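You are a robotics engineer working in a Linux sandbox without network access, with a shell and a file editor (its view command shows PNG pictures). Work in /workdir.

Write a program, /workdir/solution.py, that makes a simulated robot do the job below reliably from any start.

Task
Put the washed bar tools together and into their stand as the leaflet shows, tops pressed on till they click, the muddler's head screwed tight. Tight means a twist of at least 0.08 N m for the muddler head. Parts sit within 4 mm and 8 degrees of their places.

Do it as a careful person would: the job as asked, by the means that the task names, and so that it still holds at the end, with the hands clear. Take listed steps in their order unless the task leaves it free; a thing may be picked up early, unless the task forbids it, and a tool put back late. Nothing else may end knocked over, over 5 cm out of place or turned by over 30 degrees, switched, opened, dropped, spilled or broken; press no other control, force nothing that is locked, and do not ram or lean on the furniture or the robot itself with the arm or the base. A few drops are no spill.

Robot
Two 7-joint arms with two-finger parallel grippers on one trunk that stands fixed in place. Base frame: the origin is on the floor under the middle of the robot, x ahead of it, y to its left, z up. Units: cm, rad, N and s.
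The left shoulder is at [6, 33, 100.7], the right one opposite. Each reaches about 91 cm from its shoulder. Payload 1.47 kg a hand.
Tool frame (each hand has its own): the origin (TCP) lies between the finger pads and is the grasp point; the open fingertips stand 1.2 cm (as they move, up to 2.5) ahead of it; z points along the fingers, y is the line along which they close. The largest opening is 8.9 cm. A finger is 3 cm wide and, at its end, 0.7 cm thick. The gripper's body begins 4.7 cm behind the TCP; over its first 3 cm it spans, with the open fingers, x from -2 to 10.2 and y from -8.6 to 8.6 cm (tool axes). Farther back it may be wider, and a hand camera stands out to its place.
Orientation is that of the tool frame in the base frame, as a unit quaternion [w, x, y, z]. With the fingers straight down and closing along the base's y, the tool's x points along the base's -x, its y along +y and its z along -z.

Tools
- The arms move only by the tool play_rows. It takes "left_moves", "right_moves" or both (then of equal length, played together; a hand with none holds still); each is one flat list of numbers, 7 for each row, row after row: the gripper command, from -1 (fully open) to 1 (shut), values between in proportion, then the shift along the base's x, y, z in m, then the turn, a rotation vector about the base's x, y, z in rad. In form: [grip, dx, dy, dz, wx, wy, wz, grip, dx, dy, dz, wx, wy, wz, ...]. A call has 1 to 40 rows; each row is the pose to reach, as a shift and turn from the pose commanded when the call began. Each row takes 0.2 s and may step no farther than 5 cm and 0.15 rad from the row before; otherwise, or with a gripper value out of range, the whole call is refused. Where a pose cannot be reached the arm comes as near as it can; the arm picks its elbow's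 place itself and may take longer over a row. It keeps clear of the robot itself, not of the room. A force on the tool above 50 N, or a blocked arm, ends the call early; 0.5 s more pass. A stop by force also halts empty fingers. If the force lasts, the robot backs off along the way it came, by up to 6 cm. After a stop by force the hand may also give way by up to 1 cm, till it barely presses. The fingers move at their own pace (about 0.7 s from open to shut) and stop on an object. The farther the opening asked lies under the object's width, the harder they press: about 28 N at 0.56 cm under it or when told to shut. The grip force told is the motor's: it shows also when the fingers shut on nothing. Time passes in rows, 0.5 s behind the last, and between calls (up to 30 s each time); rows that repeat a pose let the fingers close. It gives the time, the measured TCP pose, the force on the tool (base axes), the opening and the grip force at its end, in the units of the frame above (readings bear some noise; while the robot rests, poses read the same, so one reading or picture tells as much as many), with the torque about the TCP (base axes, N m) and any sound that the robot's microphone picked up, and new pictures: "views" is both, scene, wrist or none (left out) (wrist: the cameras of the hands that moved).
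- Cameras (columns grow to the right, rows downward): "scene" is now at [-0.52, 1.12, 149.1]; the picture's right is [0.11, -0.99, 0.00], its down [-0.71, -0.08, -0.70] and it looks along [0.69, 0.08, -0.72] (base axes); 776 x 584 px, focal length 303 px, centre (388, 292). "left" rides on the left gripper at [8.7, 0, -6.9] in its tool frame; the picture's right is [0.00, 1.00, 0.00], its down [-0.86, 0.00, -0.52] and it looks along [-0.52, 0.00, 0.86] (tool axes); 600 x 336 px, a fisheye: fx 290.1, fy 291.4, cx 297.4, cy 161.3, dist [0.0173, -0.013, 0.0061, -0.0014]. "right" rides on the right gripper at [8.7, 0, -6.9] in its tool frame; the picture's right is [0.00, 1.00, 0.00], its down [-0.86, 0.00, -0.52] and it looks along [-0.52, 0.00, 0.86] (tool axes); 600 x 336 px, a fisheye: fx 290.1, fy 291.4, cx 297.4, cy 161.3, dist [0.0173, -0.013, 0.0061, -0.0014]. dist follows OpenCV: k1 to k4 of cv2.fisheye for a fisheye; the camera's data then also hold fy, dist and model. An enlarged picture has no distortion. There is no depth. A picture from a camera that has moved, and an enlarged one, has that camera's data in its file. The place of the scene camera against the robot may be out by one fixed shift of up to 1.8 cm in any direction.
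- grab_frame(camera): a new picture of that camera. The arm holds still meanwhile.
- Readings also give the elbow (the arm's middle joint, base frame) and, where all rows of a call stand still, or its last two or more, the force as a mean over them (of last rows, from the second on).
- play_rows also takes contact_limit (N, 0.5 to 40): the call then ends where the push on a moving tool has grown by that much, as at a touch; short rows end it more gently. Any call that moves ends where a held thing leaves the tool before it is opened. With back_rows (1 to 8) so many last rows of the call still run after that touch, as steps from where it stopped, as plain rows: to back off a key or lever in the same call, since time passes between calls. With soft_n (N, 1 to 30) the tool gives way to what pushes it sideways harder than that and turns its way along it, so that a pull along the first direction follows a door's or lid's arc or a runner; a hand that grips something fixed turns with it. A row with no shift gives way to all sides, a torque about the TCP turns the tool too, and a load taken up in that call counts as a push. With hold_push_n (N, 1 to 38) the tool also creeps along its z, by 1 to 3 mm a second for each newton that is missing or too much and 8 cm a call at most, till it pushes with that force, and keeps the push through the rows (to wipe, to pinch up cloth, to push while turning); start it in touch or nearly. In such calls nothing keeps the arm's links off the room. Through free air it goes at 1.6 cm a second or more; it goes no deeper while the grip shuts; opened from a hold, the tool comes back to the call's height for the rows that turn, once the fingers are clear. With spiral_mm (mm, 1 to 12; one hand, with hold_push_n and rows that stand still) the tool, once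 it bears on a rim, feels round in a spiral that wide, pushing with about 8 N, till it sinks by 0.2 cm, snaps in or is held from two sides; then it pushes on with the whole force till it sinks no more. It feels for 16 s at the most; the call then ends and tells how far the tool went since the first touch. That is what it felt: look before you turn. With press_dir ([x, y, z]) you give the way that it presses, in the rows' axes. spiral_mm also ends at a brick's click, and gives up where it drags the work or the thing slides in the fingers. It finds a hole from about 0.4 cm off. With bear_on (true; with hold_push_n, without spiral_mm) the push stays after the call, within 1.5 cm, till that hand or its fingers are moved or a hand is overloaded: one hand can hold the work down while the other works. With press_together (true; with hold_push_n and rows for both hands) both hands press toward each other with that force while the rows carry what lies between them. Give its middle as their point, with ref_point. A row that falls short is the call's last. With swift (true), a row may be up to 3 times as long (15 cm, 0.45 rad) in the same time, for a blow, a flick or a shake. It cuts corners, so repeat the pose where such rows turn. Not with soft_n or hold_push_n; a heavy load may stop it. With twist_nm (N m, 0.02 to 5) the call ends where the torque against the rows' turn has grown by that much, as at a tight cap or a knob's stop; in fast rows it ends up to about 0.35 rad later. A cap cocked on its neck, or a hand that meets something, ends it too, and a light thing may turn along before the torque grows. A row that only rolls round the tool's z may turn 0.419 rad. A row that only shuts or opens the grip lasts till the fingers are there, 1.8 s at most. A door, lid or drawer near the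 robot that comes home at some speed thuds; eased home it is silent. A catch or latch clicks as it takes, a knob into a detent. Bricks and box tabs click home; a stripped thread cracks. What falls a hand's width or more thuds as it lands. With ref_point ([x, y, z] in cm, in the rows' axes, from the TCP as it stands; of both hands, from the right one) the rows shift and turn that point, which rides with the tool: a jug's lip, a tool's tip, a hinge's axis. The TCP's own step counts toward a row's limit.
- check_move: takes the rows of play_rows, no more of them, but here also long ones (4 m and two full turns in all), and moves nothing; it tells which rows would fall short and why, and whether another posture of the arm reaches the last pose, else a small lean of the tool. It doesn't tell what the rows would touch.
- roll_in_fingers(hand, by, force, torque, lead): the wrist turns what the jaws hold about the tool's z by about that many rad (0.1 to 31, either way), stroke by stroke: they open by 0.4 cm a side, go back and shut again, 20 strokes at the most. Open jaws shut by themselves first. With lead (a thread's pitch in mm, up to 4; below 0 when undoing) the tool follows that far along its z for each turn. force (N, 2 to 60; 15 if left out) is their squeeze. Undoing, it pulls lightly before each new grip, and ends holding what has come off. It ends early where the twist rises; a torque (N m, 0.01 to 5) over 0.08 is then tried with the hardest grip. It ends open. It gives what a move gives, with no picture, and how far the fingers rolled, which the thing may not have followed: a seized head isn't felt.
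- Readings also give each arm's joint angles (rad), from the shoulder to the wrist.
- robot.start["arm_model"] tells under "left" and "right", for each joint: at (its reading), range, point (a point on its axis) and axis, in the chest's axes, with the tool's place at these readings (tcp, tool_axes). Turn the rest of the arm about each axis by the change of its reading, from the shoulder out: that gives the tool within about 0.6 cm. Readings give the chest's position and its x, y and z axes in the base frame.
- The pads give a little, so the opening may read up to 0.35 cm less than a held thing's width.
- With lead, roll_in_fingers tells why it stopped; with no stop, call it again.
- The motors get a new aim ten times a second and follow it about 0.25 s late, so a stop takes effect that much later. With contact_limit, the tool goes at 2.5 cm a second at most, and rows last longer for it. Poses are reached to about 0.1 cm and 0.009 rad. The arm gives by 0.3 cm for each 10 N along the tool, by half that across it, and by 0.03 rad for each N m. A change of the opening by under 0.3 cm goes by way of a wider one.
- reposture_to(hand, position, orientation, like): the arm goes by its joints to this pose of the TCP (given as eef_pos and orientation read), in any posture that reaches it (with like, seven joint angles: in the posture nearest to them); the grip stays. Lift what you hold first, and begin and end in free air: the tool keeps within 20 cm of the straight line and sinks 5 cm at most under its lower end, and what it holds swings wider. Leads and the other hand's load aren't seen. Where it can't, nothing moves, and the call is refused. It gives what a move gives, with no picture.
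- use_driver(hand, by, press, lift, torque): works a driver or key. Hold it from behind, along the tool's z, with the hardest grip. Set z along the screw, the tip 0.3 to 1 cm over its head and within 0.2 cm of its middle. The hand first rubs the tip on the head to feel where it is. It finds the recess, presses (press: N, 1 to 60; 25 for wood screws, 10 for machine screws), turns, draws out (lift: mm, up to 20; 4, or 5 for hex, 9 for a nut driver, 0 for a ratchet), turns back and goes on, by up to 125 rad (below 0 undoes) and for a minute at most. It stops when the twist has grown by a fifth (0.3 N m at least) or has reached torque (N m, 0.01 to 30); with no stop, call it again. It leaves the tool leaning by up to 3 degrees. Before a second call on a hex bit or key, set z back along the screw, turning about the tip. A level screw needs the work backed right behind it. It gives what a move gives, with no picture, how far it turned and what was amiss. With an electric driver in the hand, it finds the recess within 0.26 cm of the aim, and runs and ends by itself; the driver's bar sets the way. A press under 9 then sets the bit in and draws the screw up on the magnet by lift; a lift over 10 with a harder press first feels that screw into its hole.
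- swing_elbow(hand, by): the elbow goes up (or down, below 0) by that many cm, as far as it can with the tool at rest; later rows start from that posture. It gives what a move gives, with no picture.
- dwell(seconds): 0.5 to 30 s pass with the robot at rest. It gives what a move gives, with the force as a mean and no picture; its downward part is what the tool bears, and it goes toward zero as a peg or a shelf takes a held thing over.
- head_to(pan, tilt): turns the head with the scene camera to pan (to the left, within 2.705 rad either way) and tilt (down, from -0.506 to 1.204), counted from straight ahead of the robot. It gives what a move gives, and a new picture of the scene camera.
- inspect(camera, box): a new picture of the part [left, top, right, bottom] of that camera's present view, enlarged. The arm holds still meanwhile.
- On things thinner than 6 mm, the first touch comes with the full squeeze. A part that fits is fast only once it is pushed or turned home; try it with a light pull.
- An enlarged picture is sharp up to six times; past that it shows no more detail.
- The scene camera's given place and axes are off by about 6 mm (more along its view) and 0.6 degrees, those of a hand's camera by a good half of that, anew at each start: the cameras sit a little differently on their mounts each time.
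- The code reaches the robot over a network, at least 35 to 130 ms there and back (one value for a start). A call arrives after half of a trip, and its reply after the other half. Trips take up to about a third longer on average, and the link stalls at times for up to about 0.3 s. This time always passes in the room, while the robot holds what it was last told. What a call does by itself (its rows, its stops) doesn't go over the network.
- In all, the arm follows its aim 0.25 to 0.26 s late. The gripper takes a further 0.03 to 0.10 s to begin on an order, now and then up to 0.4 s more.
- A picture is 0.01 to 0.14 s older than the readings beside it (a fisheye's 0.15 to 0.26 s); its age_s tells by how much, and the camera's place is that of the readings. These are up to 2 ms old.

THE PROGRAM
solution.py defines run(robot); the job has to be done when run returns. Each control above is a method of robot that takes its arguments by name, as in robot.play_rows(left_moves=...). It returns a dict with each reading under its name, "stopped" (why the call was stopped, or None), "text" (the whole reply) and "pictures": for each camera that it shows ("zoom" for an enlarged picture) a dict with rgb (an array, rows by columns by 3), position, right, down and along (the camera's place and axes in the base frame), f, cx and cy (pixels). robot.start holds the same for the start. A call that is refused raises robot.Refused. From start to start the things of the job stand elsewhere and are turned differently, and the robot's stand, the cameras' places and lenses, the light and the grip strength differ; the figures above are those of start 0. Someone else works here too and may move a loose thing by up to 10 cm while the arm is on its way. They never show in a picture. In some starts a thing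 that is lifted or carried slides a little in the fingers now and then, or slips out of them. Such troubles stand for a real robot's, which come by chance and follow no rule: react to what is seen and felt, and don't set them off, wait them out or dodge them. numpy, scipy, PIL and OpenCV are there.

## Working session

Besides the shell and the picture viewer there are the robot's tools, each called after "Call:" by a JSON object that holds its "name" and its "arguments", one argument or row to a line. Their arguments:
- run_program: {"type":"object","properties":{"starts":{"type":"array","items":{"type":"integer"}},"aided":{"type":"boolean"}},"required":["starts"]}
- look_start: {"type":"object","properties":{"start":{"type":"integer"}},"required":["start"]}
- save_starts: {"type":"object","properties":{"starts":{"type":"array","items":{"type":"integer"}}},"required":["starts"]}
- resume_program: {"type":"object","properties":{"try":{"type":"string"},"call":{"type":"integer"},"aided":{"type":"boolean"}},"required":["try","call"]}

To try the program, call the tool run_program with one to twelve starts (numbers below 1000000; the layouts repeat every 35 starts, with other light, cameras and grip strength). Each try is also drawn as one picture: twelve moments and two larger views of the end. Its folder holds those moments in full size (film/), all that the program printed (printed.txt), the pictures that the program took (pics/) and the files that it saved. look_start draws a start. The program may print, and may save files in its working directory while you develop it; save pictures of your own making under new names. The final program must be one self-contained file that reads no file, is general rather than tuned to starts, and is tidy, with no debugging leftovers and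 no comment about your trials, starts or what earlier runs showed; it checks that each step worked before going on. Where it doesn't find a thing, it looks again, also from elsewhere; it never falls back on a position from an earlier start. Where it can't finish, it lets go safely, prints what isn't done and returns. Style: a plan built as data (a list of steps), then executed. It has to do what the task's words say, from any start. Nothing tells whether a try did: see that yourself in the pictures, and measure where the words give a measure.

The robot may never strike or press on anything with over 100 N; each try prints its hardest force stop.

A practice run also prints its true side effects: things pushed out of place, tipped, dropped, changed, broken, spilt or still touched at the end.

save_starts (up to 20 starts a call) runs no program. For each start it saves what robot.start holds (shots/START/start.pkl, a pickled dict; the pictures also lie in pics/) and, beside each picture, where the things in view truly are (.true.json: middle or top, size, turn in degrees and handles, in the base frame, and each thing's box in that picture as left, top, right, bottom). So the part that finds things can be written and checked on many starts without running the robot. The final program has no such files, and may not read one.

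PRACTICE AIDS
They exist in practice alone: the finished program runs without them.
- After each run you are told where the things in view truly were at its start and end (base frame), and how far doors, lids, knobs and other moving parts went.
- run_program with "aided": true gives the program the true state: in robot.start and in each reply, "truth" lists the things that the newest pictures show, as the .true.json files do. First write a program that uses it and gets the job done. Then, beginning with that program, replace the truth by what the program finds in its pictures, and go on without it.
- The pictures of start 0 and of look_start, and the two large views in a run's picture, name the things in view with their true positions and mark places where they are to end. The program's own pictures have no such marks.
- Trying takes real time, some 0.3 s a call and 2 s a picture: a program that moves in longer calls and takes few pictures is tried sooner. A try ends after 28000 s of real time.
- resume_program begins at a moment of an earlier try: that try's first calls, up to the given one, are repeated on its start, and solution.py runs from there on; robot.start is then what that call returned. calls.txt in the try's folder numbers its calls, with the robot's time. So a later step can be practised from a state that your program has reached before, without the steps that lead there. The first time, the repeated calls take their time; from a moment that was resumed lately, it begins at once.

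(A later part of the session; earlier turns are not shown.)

View /workdir/runs/024_start33/film.png

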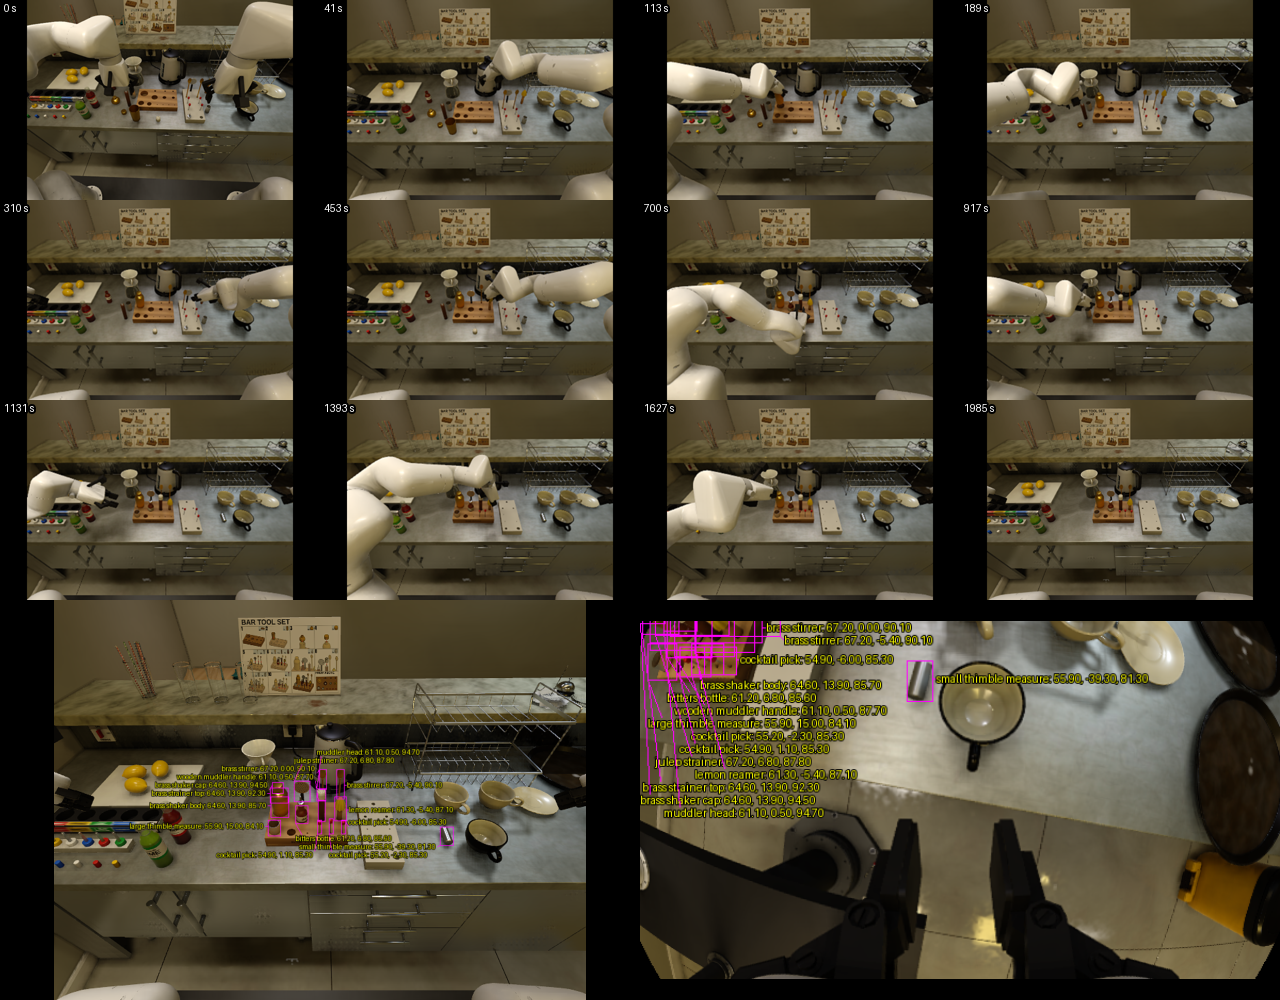

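```bash
cd /workdir; ls; ls dev; wc -l dev/src/*.py; cat dev/build.sh
```

```text
dev
pics
runs
shots
solution.py
start0
_e.py
a1.py
a2.py
a3.py
a4.py
a5.py
a6.py
a7.py
b1.py
b2.py
b3.py
b4.py
b5.py
bak
base.py
base2.py
build.sh
cal0.pkl
cal011.pkl
cam.py
case.py
col.py
dd.py
drop.py
dry.py
e1.py
e10.py
e2.py
e3.py
e4.py
e5.py
e6.py
e7.py
e8.py
e9.py
ed.py
f1.py
fall.py
fall2.py
fall3.py
fall4.py
falls0.pkl
falls10.pkl
g1.py
g2.py
g3.py
g4.py
h1.py
h2.py
h3.py
h4.py
held.py
held0.pkl
held1.pkl
hook.py
hs.py
ib.py
ic.py
id.py
ie.py
if.py
ig.py
ih.py
inject.py
inst.py
k2.py
kin.py
layouts.pkl
lib.py
m1.py
m2.py
m3.py
mt.py
out
prof.py
rp.py
same.py
sh.py
sheet.py
short.py
src
stands.pkl
stuck.pkl
sv.py
t1.py
t10.py
t2.py
t3.py
t4.py
t5.py
t6.py
t7.py
t8.py
t9.py
u1.py
u2.py
u3.py
u4.py
u5.py
u6.py
u7.py
unused.py
v1.py
v2.py
v3.py
v4.py
var.py
w1.py
w2.py
w3.py
w4.py
w5.py
x1.py
x2.py
x3.py
x4.py
x5.py
x6.py
x7.py
y1.py
y2.py
y3.py
y4.py
y5.py
y6.py
z1.py
z2.py
z3.py
z3.sh
z4.py
z5.py
z6.py
z7.py
z8.py
z9.py
   192 dev/src/p1_geometry.py
   246 dev/src/p2_arm.py
   277 dev/src/p3_shapes.py
   440 dev/src/p4_vision.py
   391 dev/src/p5_world.py
   484 dev/src/p6_planner.py
   565 dev/src/p7_job.py
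    73 dev/src/p8_plan.py
  2668 total
#!/bin/bash
# build.sh [final | extra files...]
cd /workdir/dev
if [ "$1" = final ]; then cat src/p*.py > ../solution.py; else cat src/p*.py hook.py "$@" > ../solution.py; fi
d=bak/$(date +%d_%H%M%S); mkdir -p $d; cp -r src hook.py $d/
python3 -m py_compile ../solution.py && wc -l ../solution.py; rm -rf ../__pycache__
```

```bash
cd /workdir/dev; cat src/p6_planner.py
```

```text
# --------------------------------------------------------------------------
# Planning grips and paths that touch nothing else
# --------------------------------------------------------------------------

# For each kind: heights of the fingers' lowest corner over its foot, firmest first, each with leans of the tool.
LEANS = (30, 20, 40)
GRIPS = {
    'body': {5.5: LEANS, 6.5: LEANS, 7.6: LEANS},
    'top': {3.85: (25, 15, 35)},
    'cap': {0.5: (25, 15, 35)},
    'bottle': {3.6: (40, 48, 56), 7.7: LEANS},
    'pourer': {1.55: (20, 28, 12, 36)},
    'handle': {7.8: LEANS, 9: LEANS, 10.4: LEANS},
    'head': {0.5: (22, 30, 14, 38), 0.7: (22, 30, 14, 38)},
    'reamer': {3.55: (64, 70), 7.3: LEANS},
    'large thimble': {2.1: LEANS, 4: LEANS, 4.8: LEANS},
    'small thimble': {2.1: LEANS, 3.6: LEANS},
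    'pick': {3.55: (58, 64), 5.2: (33, 25, 40, 17), 6.7: (33, 25, 40, 17)},
    'stirrer': {9.4: (33, 25, 40), 8: (33, 25, 40)},
    'julep': {3.8: (46, 54, 60)},
}
# Light parts that may be let go when they are this far from the bottom of their holes.
LIGHT, EARLY = ('large thimble', 'small thimble', 'pick'), (0, 0.5, 1.0, 1.5, 1.8)
# Boxes in the stand's frame that are taken to be full of other things.
BEYOND_WORK_AREA = Boxes([box([-23, 44, -5], [40, 99, 4]), box([-23, -99, -5], [40, -46, 4]),
                          box([17, -99, -5], [40, -39, 32]), box([31, -99, -5], [60, 99, 60])])
# Heights on the handle and leans of the tool for holding it while its head is screwed on.
HOLDS = ((7.6, 88), (8.4, 88), (6.8, 82))
ROOMY, AMPLE, FAIR, TIGHT, SNUG = 1.6, 1.2, 0.7, 0.45, 0.3
CRUISE = 97.0
LIFT, SLIDE = 3.0, 1.6
# For parts that are hard to get at: leans of the tool against the axis, and depths of the axis between the fingers.
ODD_PITCHES = (65, 55, 75, 45, 82, 90, 30, 15, 105, 120, 135)
ODD_DEPTHS = (1.7, 1.3, 0.9, 0.6, 0.4, 0.25, 0.12, 0, -0.15, -0.3)

Grip = namedtuple('Grip', 'tool width merit', defaults=[0])
Way = namedtuple('Way', 'hand tool lift hover opening posture room merit arc early', defaults=[0, 0])
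Transfer = namedtuple('Transfer', 'grip pick place goal')


def corner_grip(shape, height, pitch):
    """A grip on the part's flanks, as the tool's pose in the part's frame and the width held."""
    R = attitude(0, pitch)
    span = height + np.linspace(0.1, min(4.5, 3 / np.sin(np.radians(pitch))), 20)
    width = round(2 * float(shape.radius_at(span).max()), 2)
    return Grip(Pose([-0.4, 0, height] - R @ [-FINGER_HALF_WIDTH, 0, fingertip(width)], R), width)


def cross_grip(shape, height, pitch, depth):
    """A grip across the part, whose axis passes that deep between the fingers; its merit is the length pinched."""
    R, heights = attitude(0, pitch), np.arange(0.05, shape.z[-1], 0.1)
    x, _, z = Pose(height * UP + depth * R[:, 2], R).local(heights[:, None] * UP).T
    margins = np.minimum(FINGER_HALF_WIDTH - np.abs(x), np.minimum(-z, z + 4))
    radii = shape.radius_at(heights) * (margins > 0)
    width = round(2 * float(radii.max()), 2)
    pinched = np.clip(margins[radii > radii.max() - 0.1] / np.clip(width / 2, 0.3, 0.8), 0, 1).sum() / 10
    return Grip(Pose(height * UP - R @ [0, 0, fingertip(width) - depth], R), width, min(pinched, 1.5))


def from_side(grip, degrees):
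    return grip._replace(tool=Pose(R=about_z(degrees)) @ grip.tool)


def grips(thing):
    """For each height the usual grips on a thing, best first; for one with a blade, also from several sides."""
    sides = fan(6, 11) if thing.shape.blade else [0]
    return [[from_side(corner_grip(thing.shape, height, pitch), side) for pitch in pitches for side in sides]
            for height, pitches in GRIPS[thing.kind].items()]


@functools.cache
def odd_grips(shape):
    """For each lean and height the grips across a part, deepest first, that hold it well and meet no wider part."""
    flanks = np.vstack([shape.skin + 0.2 * UP, shape.skin - 0.2 * UP])
    heights = np.arange(0.25 * shape.length, shape.z[-1] + 1.6, max(0.4, shape.length / 13))
    families = [[cross_grip(shape, height, pitch, depth) for depth in ODD_DEPTHS]
                for pitch, height in itertools.product(ODD_PITCHES, heights)]
    return [[grip._replace(merit=grip.merit - 0.06 * norm(grip.tool.apply([0, 0, 1.5]) - shape.centre))
             for grip in family if grip.merit > 0.55
             and clearance(flanks, grip.tool, round(grip.width + 0.2, 1), 0.3) > 0] for family in families]


def underside(pose):
    """The side of a tilted part that faces down."""
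    return bearing(-pose.R[2])


def lowest(tool, gap):
    return (gripper(gap).skin @ tool.R[2]).min() + tool.p[2]


def at_cruise(tool, gap):
    """The pose, lifted if need be till the gripper is above all loose things."""
    return tool + max(0, CRUISE - lowest(tool, gap)) * UP


def parked(hand):
    return Pose([38, hand.side * 48, 114], attitude(-hand.side * 10, 30))


def is_parked(hand):
    return norm(hand.aim.p - parked(hand).p) < 1


def clearance(points, tool, gap, limit=ROOMY):
    """The distance from the gripper to the nearest of the points, up to the limit."""
    shape, (x, y, z) = gripper(gap), tool.R.T @ points.T - (tool.p @ tool.R)[:, None]
    low, high = shape.bounds[0] - limit, shape.bounds[1] + limit
    near = (z > low[2]) & (z < high[2]) & (y > low[1]) & (y < high[1]) & (x > low[0]) & (x < high[0])
    return shape.distance(np.c_[x[near], y[near], z[near]]).min(initial=limit)


def ways_of(plan):
    return [way for way in plan or () if isinstance(way, Way)]


def least_room(plan):
    return min((way.room for way in ways_of(plan)), default=0)


def sweep_of(way):
    """What the gripper and the arm pass through on a way, as (pose, boxes)."""
    tools = [way.tool, *polyline([way.tool, way.hover, at_cruise(way.hover, way.opening)], 1.5)]
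    arm = way.hand.arm
    postures = arm.follow(way.posture, tools) or [way.posture]
    return [(tool, gripper(way.opening)) for tool in tools] + [(Pose(), arm.limbs(q)) for q in postures]


def is_swept(cloud, sweep, margin):
    return any(boxes.distance(pose.local(cloud)).min() < margin for pose, boxes in sweep)


def arm_clouds(hand, tool, gap, posture):
    return [tool.apply(gripper(gap).skin), hand.arm.limbs(posture).skin]


def ease(transfer):
    """How good an odd transfer is: a good pinch, room at both ends, and a tool that does not end up level."""
    grip, pick, place, _ = transfer
    return grip.merit + pick.merit + min(pick.room, 0.8) + min(place.room, 0.8) - 2 * max(place.tool.axis[2], -0.45)


def paths_between(hand, start, goal, floor, low):
    """Paths from over start to over goal at rising heights, straight or round a bend, where low ones climb."""
    roll = np.diff([wrapped(pose.yaw + 180 - hand.heading_to(pose.p)) for pose in (start, goal)])[0]
    swing, across = rotvec(start.R.T @ about_z(-roll) @ goal.R), np.cross(UP, unit(level(goal.p - start.p)))

    def corner(a, b, share):
        return Pose(a.p + share * (b.p - a.p), about_z(share * roll) @ start.R @ turn(share * swing))

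    for rise in range(int(123 - floor)):
        a, b = (pose.at_height(max(floor + rise, pose.p[2])) for pose in (start, goal))
        for pull in (0, 7, 14):
            yield [a, corner(a, b, 0.5) + [-pull, 0, 0], b] if pull or abs(roll) > 90 else [a, b]
        if low and rise in (0, 4, 8):
            for share, aside in itertools.product((0.25, 0.45, 0.6, 0.75), fan(4, 3)):
                bend = corner(a, b, share) + aside * across
                yield [a, bend.at_height(a.p[2]), bend.at_height(b.p[2]), b]


class Space:
    """Everything that a hand must keep clear of, and by how much; the fingers may come close to their part's host."""

    def __init__(self, world, *ignored, host=None, extra=(), least=TIGHT):
        things = world.known(*ignored)
        self.stand, self.least = world.stand.pose, least
        self.host = host.cloud() if host else np.zeros((0, 3))
        self.blocks = [thing for thing in things if isinstance(thing.shape, Block)]
        clouds = [thing.cloud() for thing in things if thing not in self.blocks and thing is not host]
        clouds += [thing.pose.apply(thing.shape.skin + 2 * thing.shape.skin_normals)
                   for thing in things if thing.kind in ('carafe', 'kettle')]
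        self.points = np.vstack([*clouds, *extra, np.zeros((1, 3))])
        self.tree = cKDTree(self.points)

    def over_surfaces(self, points):
        """How far each point is from the counter and the blocks."""
        return np.min([points[:, 2] - COUNTER,
                       *(block.shape.solid.distance(block.pose.local(points)) for block in self.blocks)], 0)

    def room(self, tool, gap, limit=ROOMY):
        """The gripper's clearance, up to the limit; the fingertips may all but touch a support."""
        shape = gripper(gap)
        skin = tool.apply(shape.skin)
        low = skin[:, 2] < COUNTER + 7
        surfaces = self.over_surfaces(skin[low])
        surfaces[(shape.skin[low, 2] > -1) & (surfaces > 0.12)] += AMPLE
        beyond = BEYOND_WORK_AREA.distance(self.stand.local(skin[::9])) + TIGHT
        return min(clearance(self.points, tool, gap, limit), surfaces.min(initial=limit), beyond.min())

    def room_for_part(self, shape, pose, limit=ROOMY):
        return min(self.tree.query(pose.apply(shape.skin[::2]), distance_upper_bound=limit)[0].min(), limit)

    def room_for_arm(self, hand, posture):
        limbs = hand.arm.limbs(posture)
        over_counter = limbs.skin[self.stand.local(limbs.skin)[:, 0] > WORK_AREA[0][0] - 2]
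        return min(limbs.distance(self.points[::3]).min(), over_counter[:, 2].min(initial=np.inf) - COUNTER)


class Planner:
    """Plans grips and paths, and remembers the poses of the tool at which grips have failed."""

    def __init__(self, world):
        self.world, self.failed = world, []

    def posture(self, hand, tool):
        """An easy posture for a pose of the tool, or None."""
        seeds = [EASY_POSTURE + [-np.radians(hand.heading_to(tool.p)), 0, 0, 0, 0, 0, roll] for roll in (0, 2, -2)]
        if tool.axis[2] > -0.3:
            seeds = [LEVEL_POSTURE * [hand.side, 1, hand.side, 1, hand.side, 1, hand.side]]
        elif tool.R[2, 0] > 0.15 and tool.axis[0] > 0:
            seeds = seeds[:1]
        for seed in seeds:
            q = hand.arm.solve(tool, seed, 30)
            if q is not None and hand.arm.easy(q):
                return q
        return None

    def is_last_resort(self, hand, tool, posture, lift):
        """Whether a grip has failed at this pose of the tool before, or the arm would sway there."""
        postures = hand.arm.follow(posture, line(tool, tool + lift * UP, 3)) or []
        return (any(map(hand.arm.sways, [posture, *postures]))
                or any(norm(tool.p - other.p) < 0.6 and np.trace(tool.R.T @ other.R) > 2.95 for other in self.failed))

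    def way(self, hand, thing, pose, grip, space, lift):
        """The roomiest way for the hand to come to, or leave, a grip on the thing at this pose, or None."""
        tool = pose @ grip.tool
        room = min(space.room(tool + z * UP, grip.width) for z in np.linspace(0, lift, int(lift / 1.7) + 2))
        fits = room >= space.least and clearance(space.host, tool, grip.width, 0.3) > 0.12
        posture = self.posture(hand, tool) if fits else None
        if posture is None or space.room_for_arm(hand, posture) < 1:
            return None
        if self.is_last_resort(hand, tool, posture, lift):
            room = min(room, TIGHT + 0.01)
        cloud, ahead = np.vstack([pose.apply(thing.shape.skin), space.host]), unit(level(tool.axis))
        back = (cloud @ ahead).min() - (tool.apply([FINGER_HALF_WIDTH, 0, 2.55]) @ ahead) - 1.2
        exits = [UP * (cloud[:, 2].max() + 1.2 - lowest(tool, grip.width))] if tool.axis[2] < -0.3 else []
        if tool.axis @ ahead > 0.3:
            exits += [tool.axis * back / (tool.axis @ ahead), ahead * back]
        strain = 0.12 * (np.abs(posture - EASY_POSTURE)[[2, 4, 6]].sum() + 2 * max(0, 1.1 - posture[3]))
        strain += 0.3 * (abs(posture[5]) < 0.12)
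        best, apart = None, 0.2
        if hand.load is thing:
            apart = min(apart, clearance(cloud, tool, round(grip.width + 1.8, 2), 0.3) - 0.15)
        for rank, (shift, slack) in enumerate(itertools.product(exits, (1.8, 1.2))):
            opening, hover, free = min(round(grip.width + slack, 2), FULL_GAP), tool + shift, room
            needed = max(space.least, best.merit + strain + 0.05 * rank if best else 0)
            for p in [tool, *polyline([tool, hover, hover + 3 * UP], 1.3)]:
                if free >= needed:
                    free = min(free, space.room(p, opening)) if clearance(cloud, p, opening, 0.3) >= apart else 0
            if free >= needed and hand.arm.follow(posture, polyline([tool, hover, at_cruise(hover, opening) + UP], 3)):
                best = Way(hand, tool, lift, hover, opening, posture, free, free - 0.05 * rank - strain)
        return best

    def best_way(self, hand, thing, pose, grip, space, lift, heading=None):
        """The best way to a grip, or None; a round part may be taken from any side."""
        wanted = about_z(hand.heading_to(pose.p) if heading is None else heading) @ [1, 0, -3]
        natural = (underside(pose) if askew(pose) else bearing(wanted @ pose.R)) - bearing(grip.tool.axis)
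        spins = [180 * round(natural / 180)] if thing.shape.blade else natural + np.array(fan(15, 6))
        poses = [spun(pose, spin) for spin in spins]
        bounds = [space.room(p @ grip.tool, min(round(grip.width + 1.2, 2), FULL_GAP)) for p in poses]
        best = None
        for bound, pose in sorted(zip(bounds, poses), key=lambda pair: -round(pair[0], 1)):
            if bound < space.least or (best and best.room > bound - 0.15):
                break
            way = self.way(hand, thing, pose, grip, space, lift)
            if way and (not best or way.merit > best.merit):
                best = way
        return best

    def way_down(self, hand, thing, goal, grip, space, heading=None):
        """The best way to set a part down, or None; a light one may be left to slide the last bit into its hole."""
        best = None
        for early in EARLY if thing.kind in LIGHT and goal.base else (0,):
            way = self.best_way(hand, thing, goal.pose + early * UP, grip, space, goal.depth + LIFT - early, heading)
            if way and (not best or way.room > best.room + 0.05):
                best = way._replace(early=early)
            if best and best.room >= FAIR:
                break
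        return best

    def space_around(self, thing, ignored):
        """The space in which a thing is to be picked up."""
        host = self.world.goal(thing).host
        on_host = host and host.pose and norm(level(thing.middle - host.middle)) < 2
        return Space(self.world, thing, *ignored, host=host if on_host else None)

    def has_paths(self, thing, transfer, space):
        """Whether the hand can get to the thing, and on with it to the goal."""
        grip, pick, place, _ = transfer
        start, end = (way.tool + way.lift * UP for way in (pick, place))
        load = thing.shape, grip.tool.inverse()
        return self.approach(pick)[0] and self.route(pick.hand, start, pick.posture, end, grip.width, space, load)[0]

    def transfer(self, thing, goal, ignored=()):
        """The best hand, usual grip and ways to take a standing thing and bring it to the goal, or None."""
        if thing.pose.tilt > 15:
            return None
        here, there = self.space_around(thing, ignored), Space(self.world, thing, *ignored, host=goal.host)
        whole, lift = Space(self.world, thing, *ignored), self.world.sunk(thing) + LIFT
        best, best_merit = None, -np.inf
        hands = sorted(self.world.hands, key=lambda hand: -hand.side * (thing.pose.p[1] + goal.pose.p[1]))
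        for tier in grips(thing):
            for (h, hand), (g, grip) in itertools.product(enumerate(hands), enumerate(tier)):
                place = self.way_down(hand, thing, goal, grip, there)
                pick = place and self.best_way(hand, thing, thing.pose, grip, here, lift)
                if not pick:
                    continue
                option = Transfer(grip, pick, place, goal)
                merit = min(pick.merit, place.merit) + 0.2 * (pick.merit + place.merit) - 0.1 * g / len(tier) - 0.05 * h
                if merit > best_merit and self.has_paths(thing, option, whole):
                    best, best_merit = option, merit
                    if least_room(best) >= AMPLE:
                        break
            if least_room(best) >= FAIR:
                break
        return best

    def odd_picks(self, thing, space):
        """For each hand, lean and height, a grip that it can get on a thing and the way to it."""
        pose, lift = thing.pose, self.world.sunk(thing) + LIFT
        sides = underside(pose) + np.array(fan(15, 3)) if askew(pose) else range(0, 360, 15)
        for family in odd_grips(thing.shape):
            options = []
            for side in sides:
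                for grip in (from_side(grip, side) for grip in family):
                    room = space.room(pose @ grip.tool, min(round(grip.width + 1.2, 2), FULL_GAP))
                    if room >= TIGHT:
                        options.append((min(room, AMPLE) + grip.merit - abs((pose @ grip.tool).R[2, 1]), grip))
                    if room >= AMPLE:
                        break
            for hand in self.world.hands:
                outward = 0.6 * unit(level(pose.p - hand.arm.shoulder)) @ pose.R
                ranked = sorted(options, key=lambda option: -option[0] - outward @ option[1].tool.axis)[:7]
                ways = ((grip, self.way(hand, thing, pose, grip, space, lift)) for _, grip in ranked)
                yield from itertools.islice(((grip, way) for grip, way in ways if way), 1)

    def stopovers(self, thing):
        """Places to set a part down so as to take it anew: seated, standing, about to tip upright, or lying."""
        shape = thing.shape
        if thing.name in RACKED:
            seat = self.world.rack_seat(thing)
            if not self.world.collides(thing, seat.pose) and norm(seat.pose.p - thing.pose.p) > 1:
                yield seat
        tilts = [0] * (thing.name in LOOSE) + [22] * bool(shape.length < 2.3 * shape.r[1]) + [90]
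        for tilt in tilts:
            for heading in fan(50, 1) if tilt else [0]:
                R = about_z(heading) @ about_y(tilt)
                resting = Pose((shape.sag(R.T[2:])[0] + 0.2 * bool(tilt)) * UP - R @ shape.centre, R)
                yield from itertools.islice(self.free_spots(thing, resting), 3)

    def rescue(self, thing, goal, ignored=()):
        """A transfer for a part that no usual grip gets, to its goal or else to a stopover, or None."""
        whole = Space(self.world, thing, *ignored)
        picks = list(self.odd_picks(thing, self.space_around(thing, ignored)))
        for end in itertools.chain([goal], self.stopovers(thing)) if picks else ():
            there = Space(self.world, thing, *ignored, host=end.host)
            transfers = [Transfer(grip, pick, self.way_down(pick.hand, thing, end, grip, there), end)
                         for grip, pick in picks]
            for transfer in sorted((t for t in transfers if t.place), key=lambda t: -ease(t))[:8]:
                if self.has_paths(thing, transfer, whole):
                    return transfer
        return None

    def ways_with_load(self, hand, goal, heading):
        """The ways to set a load down as it really sits in the fingers, from about this heading."""
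        grip, space = Grip(hand.hold.inverse(), hand.gap), Space(self.world, hand.load, host=goal.host, least=SNUG)
        return filter(None, (self.way_down(hand, hand.load, goal, grip, space, heading + by) for by in fan(30, 1)))

    def delivery(self, hand, goal, heading):
        """The way to the goal for a load, and the path to above it, if it has one."""
        space, first = Space(self.world, hand.load), None
        for way in self.ways_with_load(hand, goal, heading):
            path, _ = self.route(hand, hand.aim, hand.joints, way.tool + way.lift * UP, hand.gap, space,
                                 (hand.load.shape, hand.hold))
            if path:
                return way, path
            first = first or way
        if not first:
            raise Blocked(f'the hand finds no room to set the {hand.load.name} down')
        return first, None

    def free_spots(self, thing, resting=Pose(), sweep=()):
        """Places on the counter for a thing, well clear of all else and of an arm's sweep, best first."""
        space, (low, high), found = Space(self.world, thing), self.world.area(-4), []

        def drawback(xy):
            """How far a place is from the thing and from the robot, and how near the counter's edge."""
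            near_edge = max(0, low[0] + max(thing.shape.length, 9) + 1 - xy[0])
            return norm(xy - thing.pose.p[:2]) + 1.5 * norm(xy * [1, 0.5]) + 4 * near_edge

        for xy in sorted(lattice(low, high, 2), key=drawback):
            pose = resting + [*xy, COUNTER]
            cloud = pose.apply(thing.shape.skin[::2])
            if (all(norm(xy - other) > 7 for other in found) and cloud[:, 0].min() > low[0]
                    and space.room_for_part(thing.shape, pose, 4) >= 4
                    and all(block.shape.solid.distance(block.pose.local(cloud)).min() > 2.5 for block in space.blocks)
                    and not is_swept(cloud, sweep, 2.5)):
                found.append(xy)
                yield Goal(None, pose.p, 0, pose.R)

    def way_home(self, hand, start, posture, gap, other_arm=None):
        """A path for the empty hand up and back to where it can swing freely, and its posture there."""
        other = self.world.hands[hand is self.world.hands[0]]
        space = Space(self.world, extra=other_arm or arm_clouds(other, other.pose, other.gap, other.joints))
        for end in (parked(hand), Pose([self.world.stand.pose.p[0] - 14, hand.side * 28, 118], start.R)):
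            path, last = self.route(hand, start, posture, end, gap, space)
            if path:
                return path, last
        return None, None

    def approach(self, way, other_arm=None):
        """The path from the start of a way back to where the hand can swing freely, and its posture there."""
        hand = way.hand
        return self.way_home(hand, way.hover, hand.arm.solve(way.hover, way.posture), way.opening, other_arm)

    def screwing(self, head, handle, ignored=()):
        """Ways for one hand to hold the handle from the front and for the other to turn the head, or None."""
        best, best_merit = None, -np.inf
        space = Space(self.world, handle, head, *ignored)
        for holder, turner in itertools.permutations(self.world.hands):
            holds = [self.way(holder, handle, spun(handle.pose, heading - handle.pose.yaw),
                              cross_grip(handle.shape, height, pitch, 1.2), space, 0)
                     for (height, pitch), heading in itertools.product(HOLDS, fan(8, 4))]
            for hold in sorted(filter(None, holds), key=lambda way: -round(way.room, 1))[:6]:
                holding_arm = arm_clouds(holder, hold.tool, hold.opening, hold.posture)
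                stroke = self.stroke(turner, head, Space(self.world, head, *ignored, host=handle, extra=holding_arm))
                merit = stroke and min(hold.room, stroke.room) + stroke.arc / 100
                if stroke and merit > best_merit and self.approach(hold)[0] and self.approach(stroke, holding_arm)[0]:
                    best, best_merit = (hold, stroke), merit
                if best_merit > AMPLE + 0.7:
                    return best
        return best

    def stroke(self, hand, head, space):
        """The longest clockwise turn of the head that there is room for, or None."""
        best, best_merit = None, 0
        for grip in grips(head)[-1]:
            start = None
            for heading in range(80, -81, -10):
                pose = spun(head.pose, heading - head.pose.yaw)
                tool = pose @ grip.tool
                free = min(space.room(tool + z * UP, grip.width + 1.2) for z in (0, -0.6))
                postures = start and free > 0.8 and hand.arm.follow(posture, [tool])
                if postures and angle < 90:
                    posture, angle, room = postures[-1], angle + 10, min(room, free)
                    if angle >= 40 and angle + 40 * room > best_merit:
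                        best, best_merit = start._replace(room=room, arc=angle), angle + 40 * room
                else:
                    start = free > 0.8 and self.way(hand, head, pose, grip, space, 0)
                    posture, angle, room = start and start.posture, 0, free
        return best

    def route(self, hand, start, posture, goal, gap, space, load=None):
        """The corners of a clear path that the arm can follow, and its last posture.

        A load, given as its shape and its pose in the tool frame, is kept low, but has room to slide a little.
        """
        def clear(tool):
            if not load:
                return space.room(tool, gap, 3) > 2.5
            shape, parts = load[0], [tool @ load[1] + -sag * UP for sag in (SLIDE, 0)]
            return (space.over_surfaces(parts[0].apply(shape.skin)).min() > 1.2 and space.room(tool, gap) > 1.5
                    and all(space.room_for_part(shape, part) > 1.2 for part in parts))

        def exposure(path):
            """How long, how high and how near the counter's edge the load travels."""
            points = np.array([pose.p for pose in (start, *path, goal)])
            middles = (points[1:] + points[:-1]) / 2
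            near_edge = np.maximum(0, self.world.area()[0][0] + 12 - middles[:, 0])
            return norm(np.diff(points, axis=0)) @ (3 + middles[:, 2] - points[:, 2].min() + 0.3 * near_edge)

        if load:
            paths = sorted(paths_between(hand, start, goal, min(start.p[2], goal.p[2]), low=True), key=exposure)
        else:
            floor = CRUISE + max(pose.p[2] - lowest(pose, gap) for pose in (start, goal))
            paths = paths_between(hand, start, goal, min(floor, 112), low=False)
        clear_paths = (path for path in paths if all(map(clear, path)) and all(map(clear, polyline(path, 1.5))))
        for path in itertools.islice(clear_paths, 12 if load else None):
            postures = hand.arm.follow(posture, polyline([start, *path, goal], 2.5))
            if postures and min(space.room_for_arm(hand, q) for q in postures[::3]) > 1:
                return [*path, goal], postures[-1]
        return None, None
```

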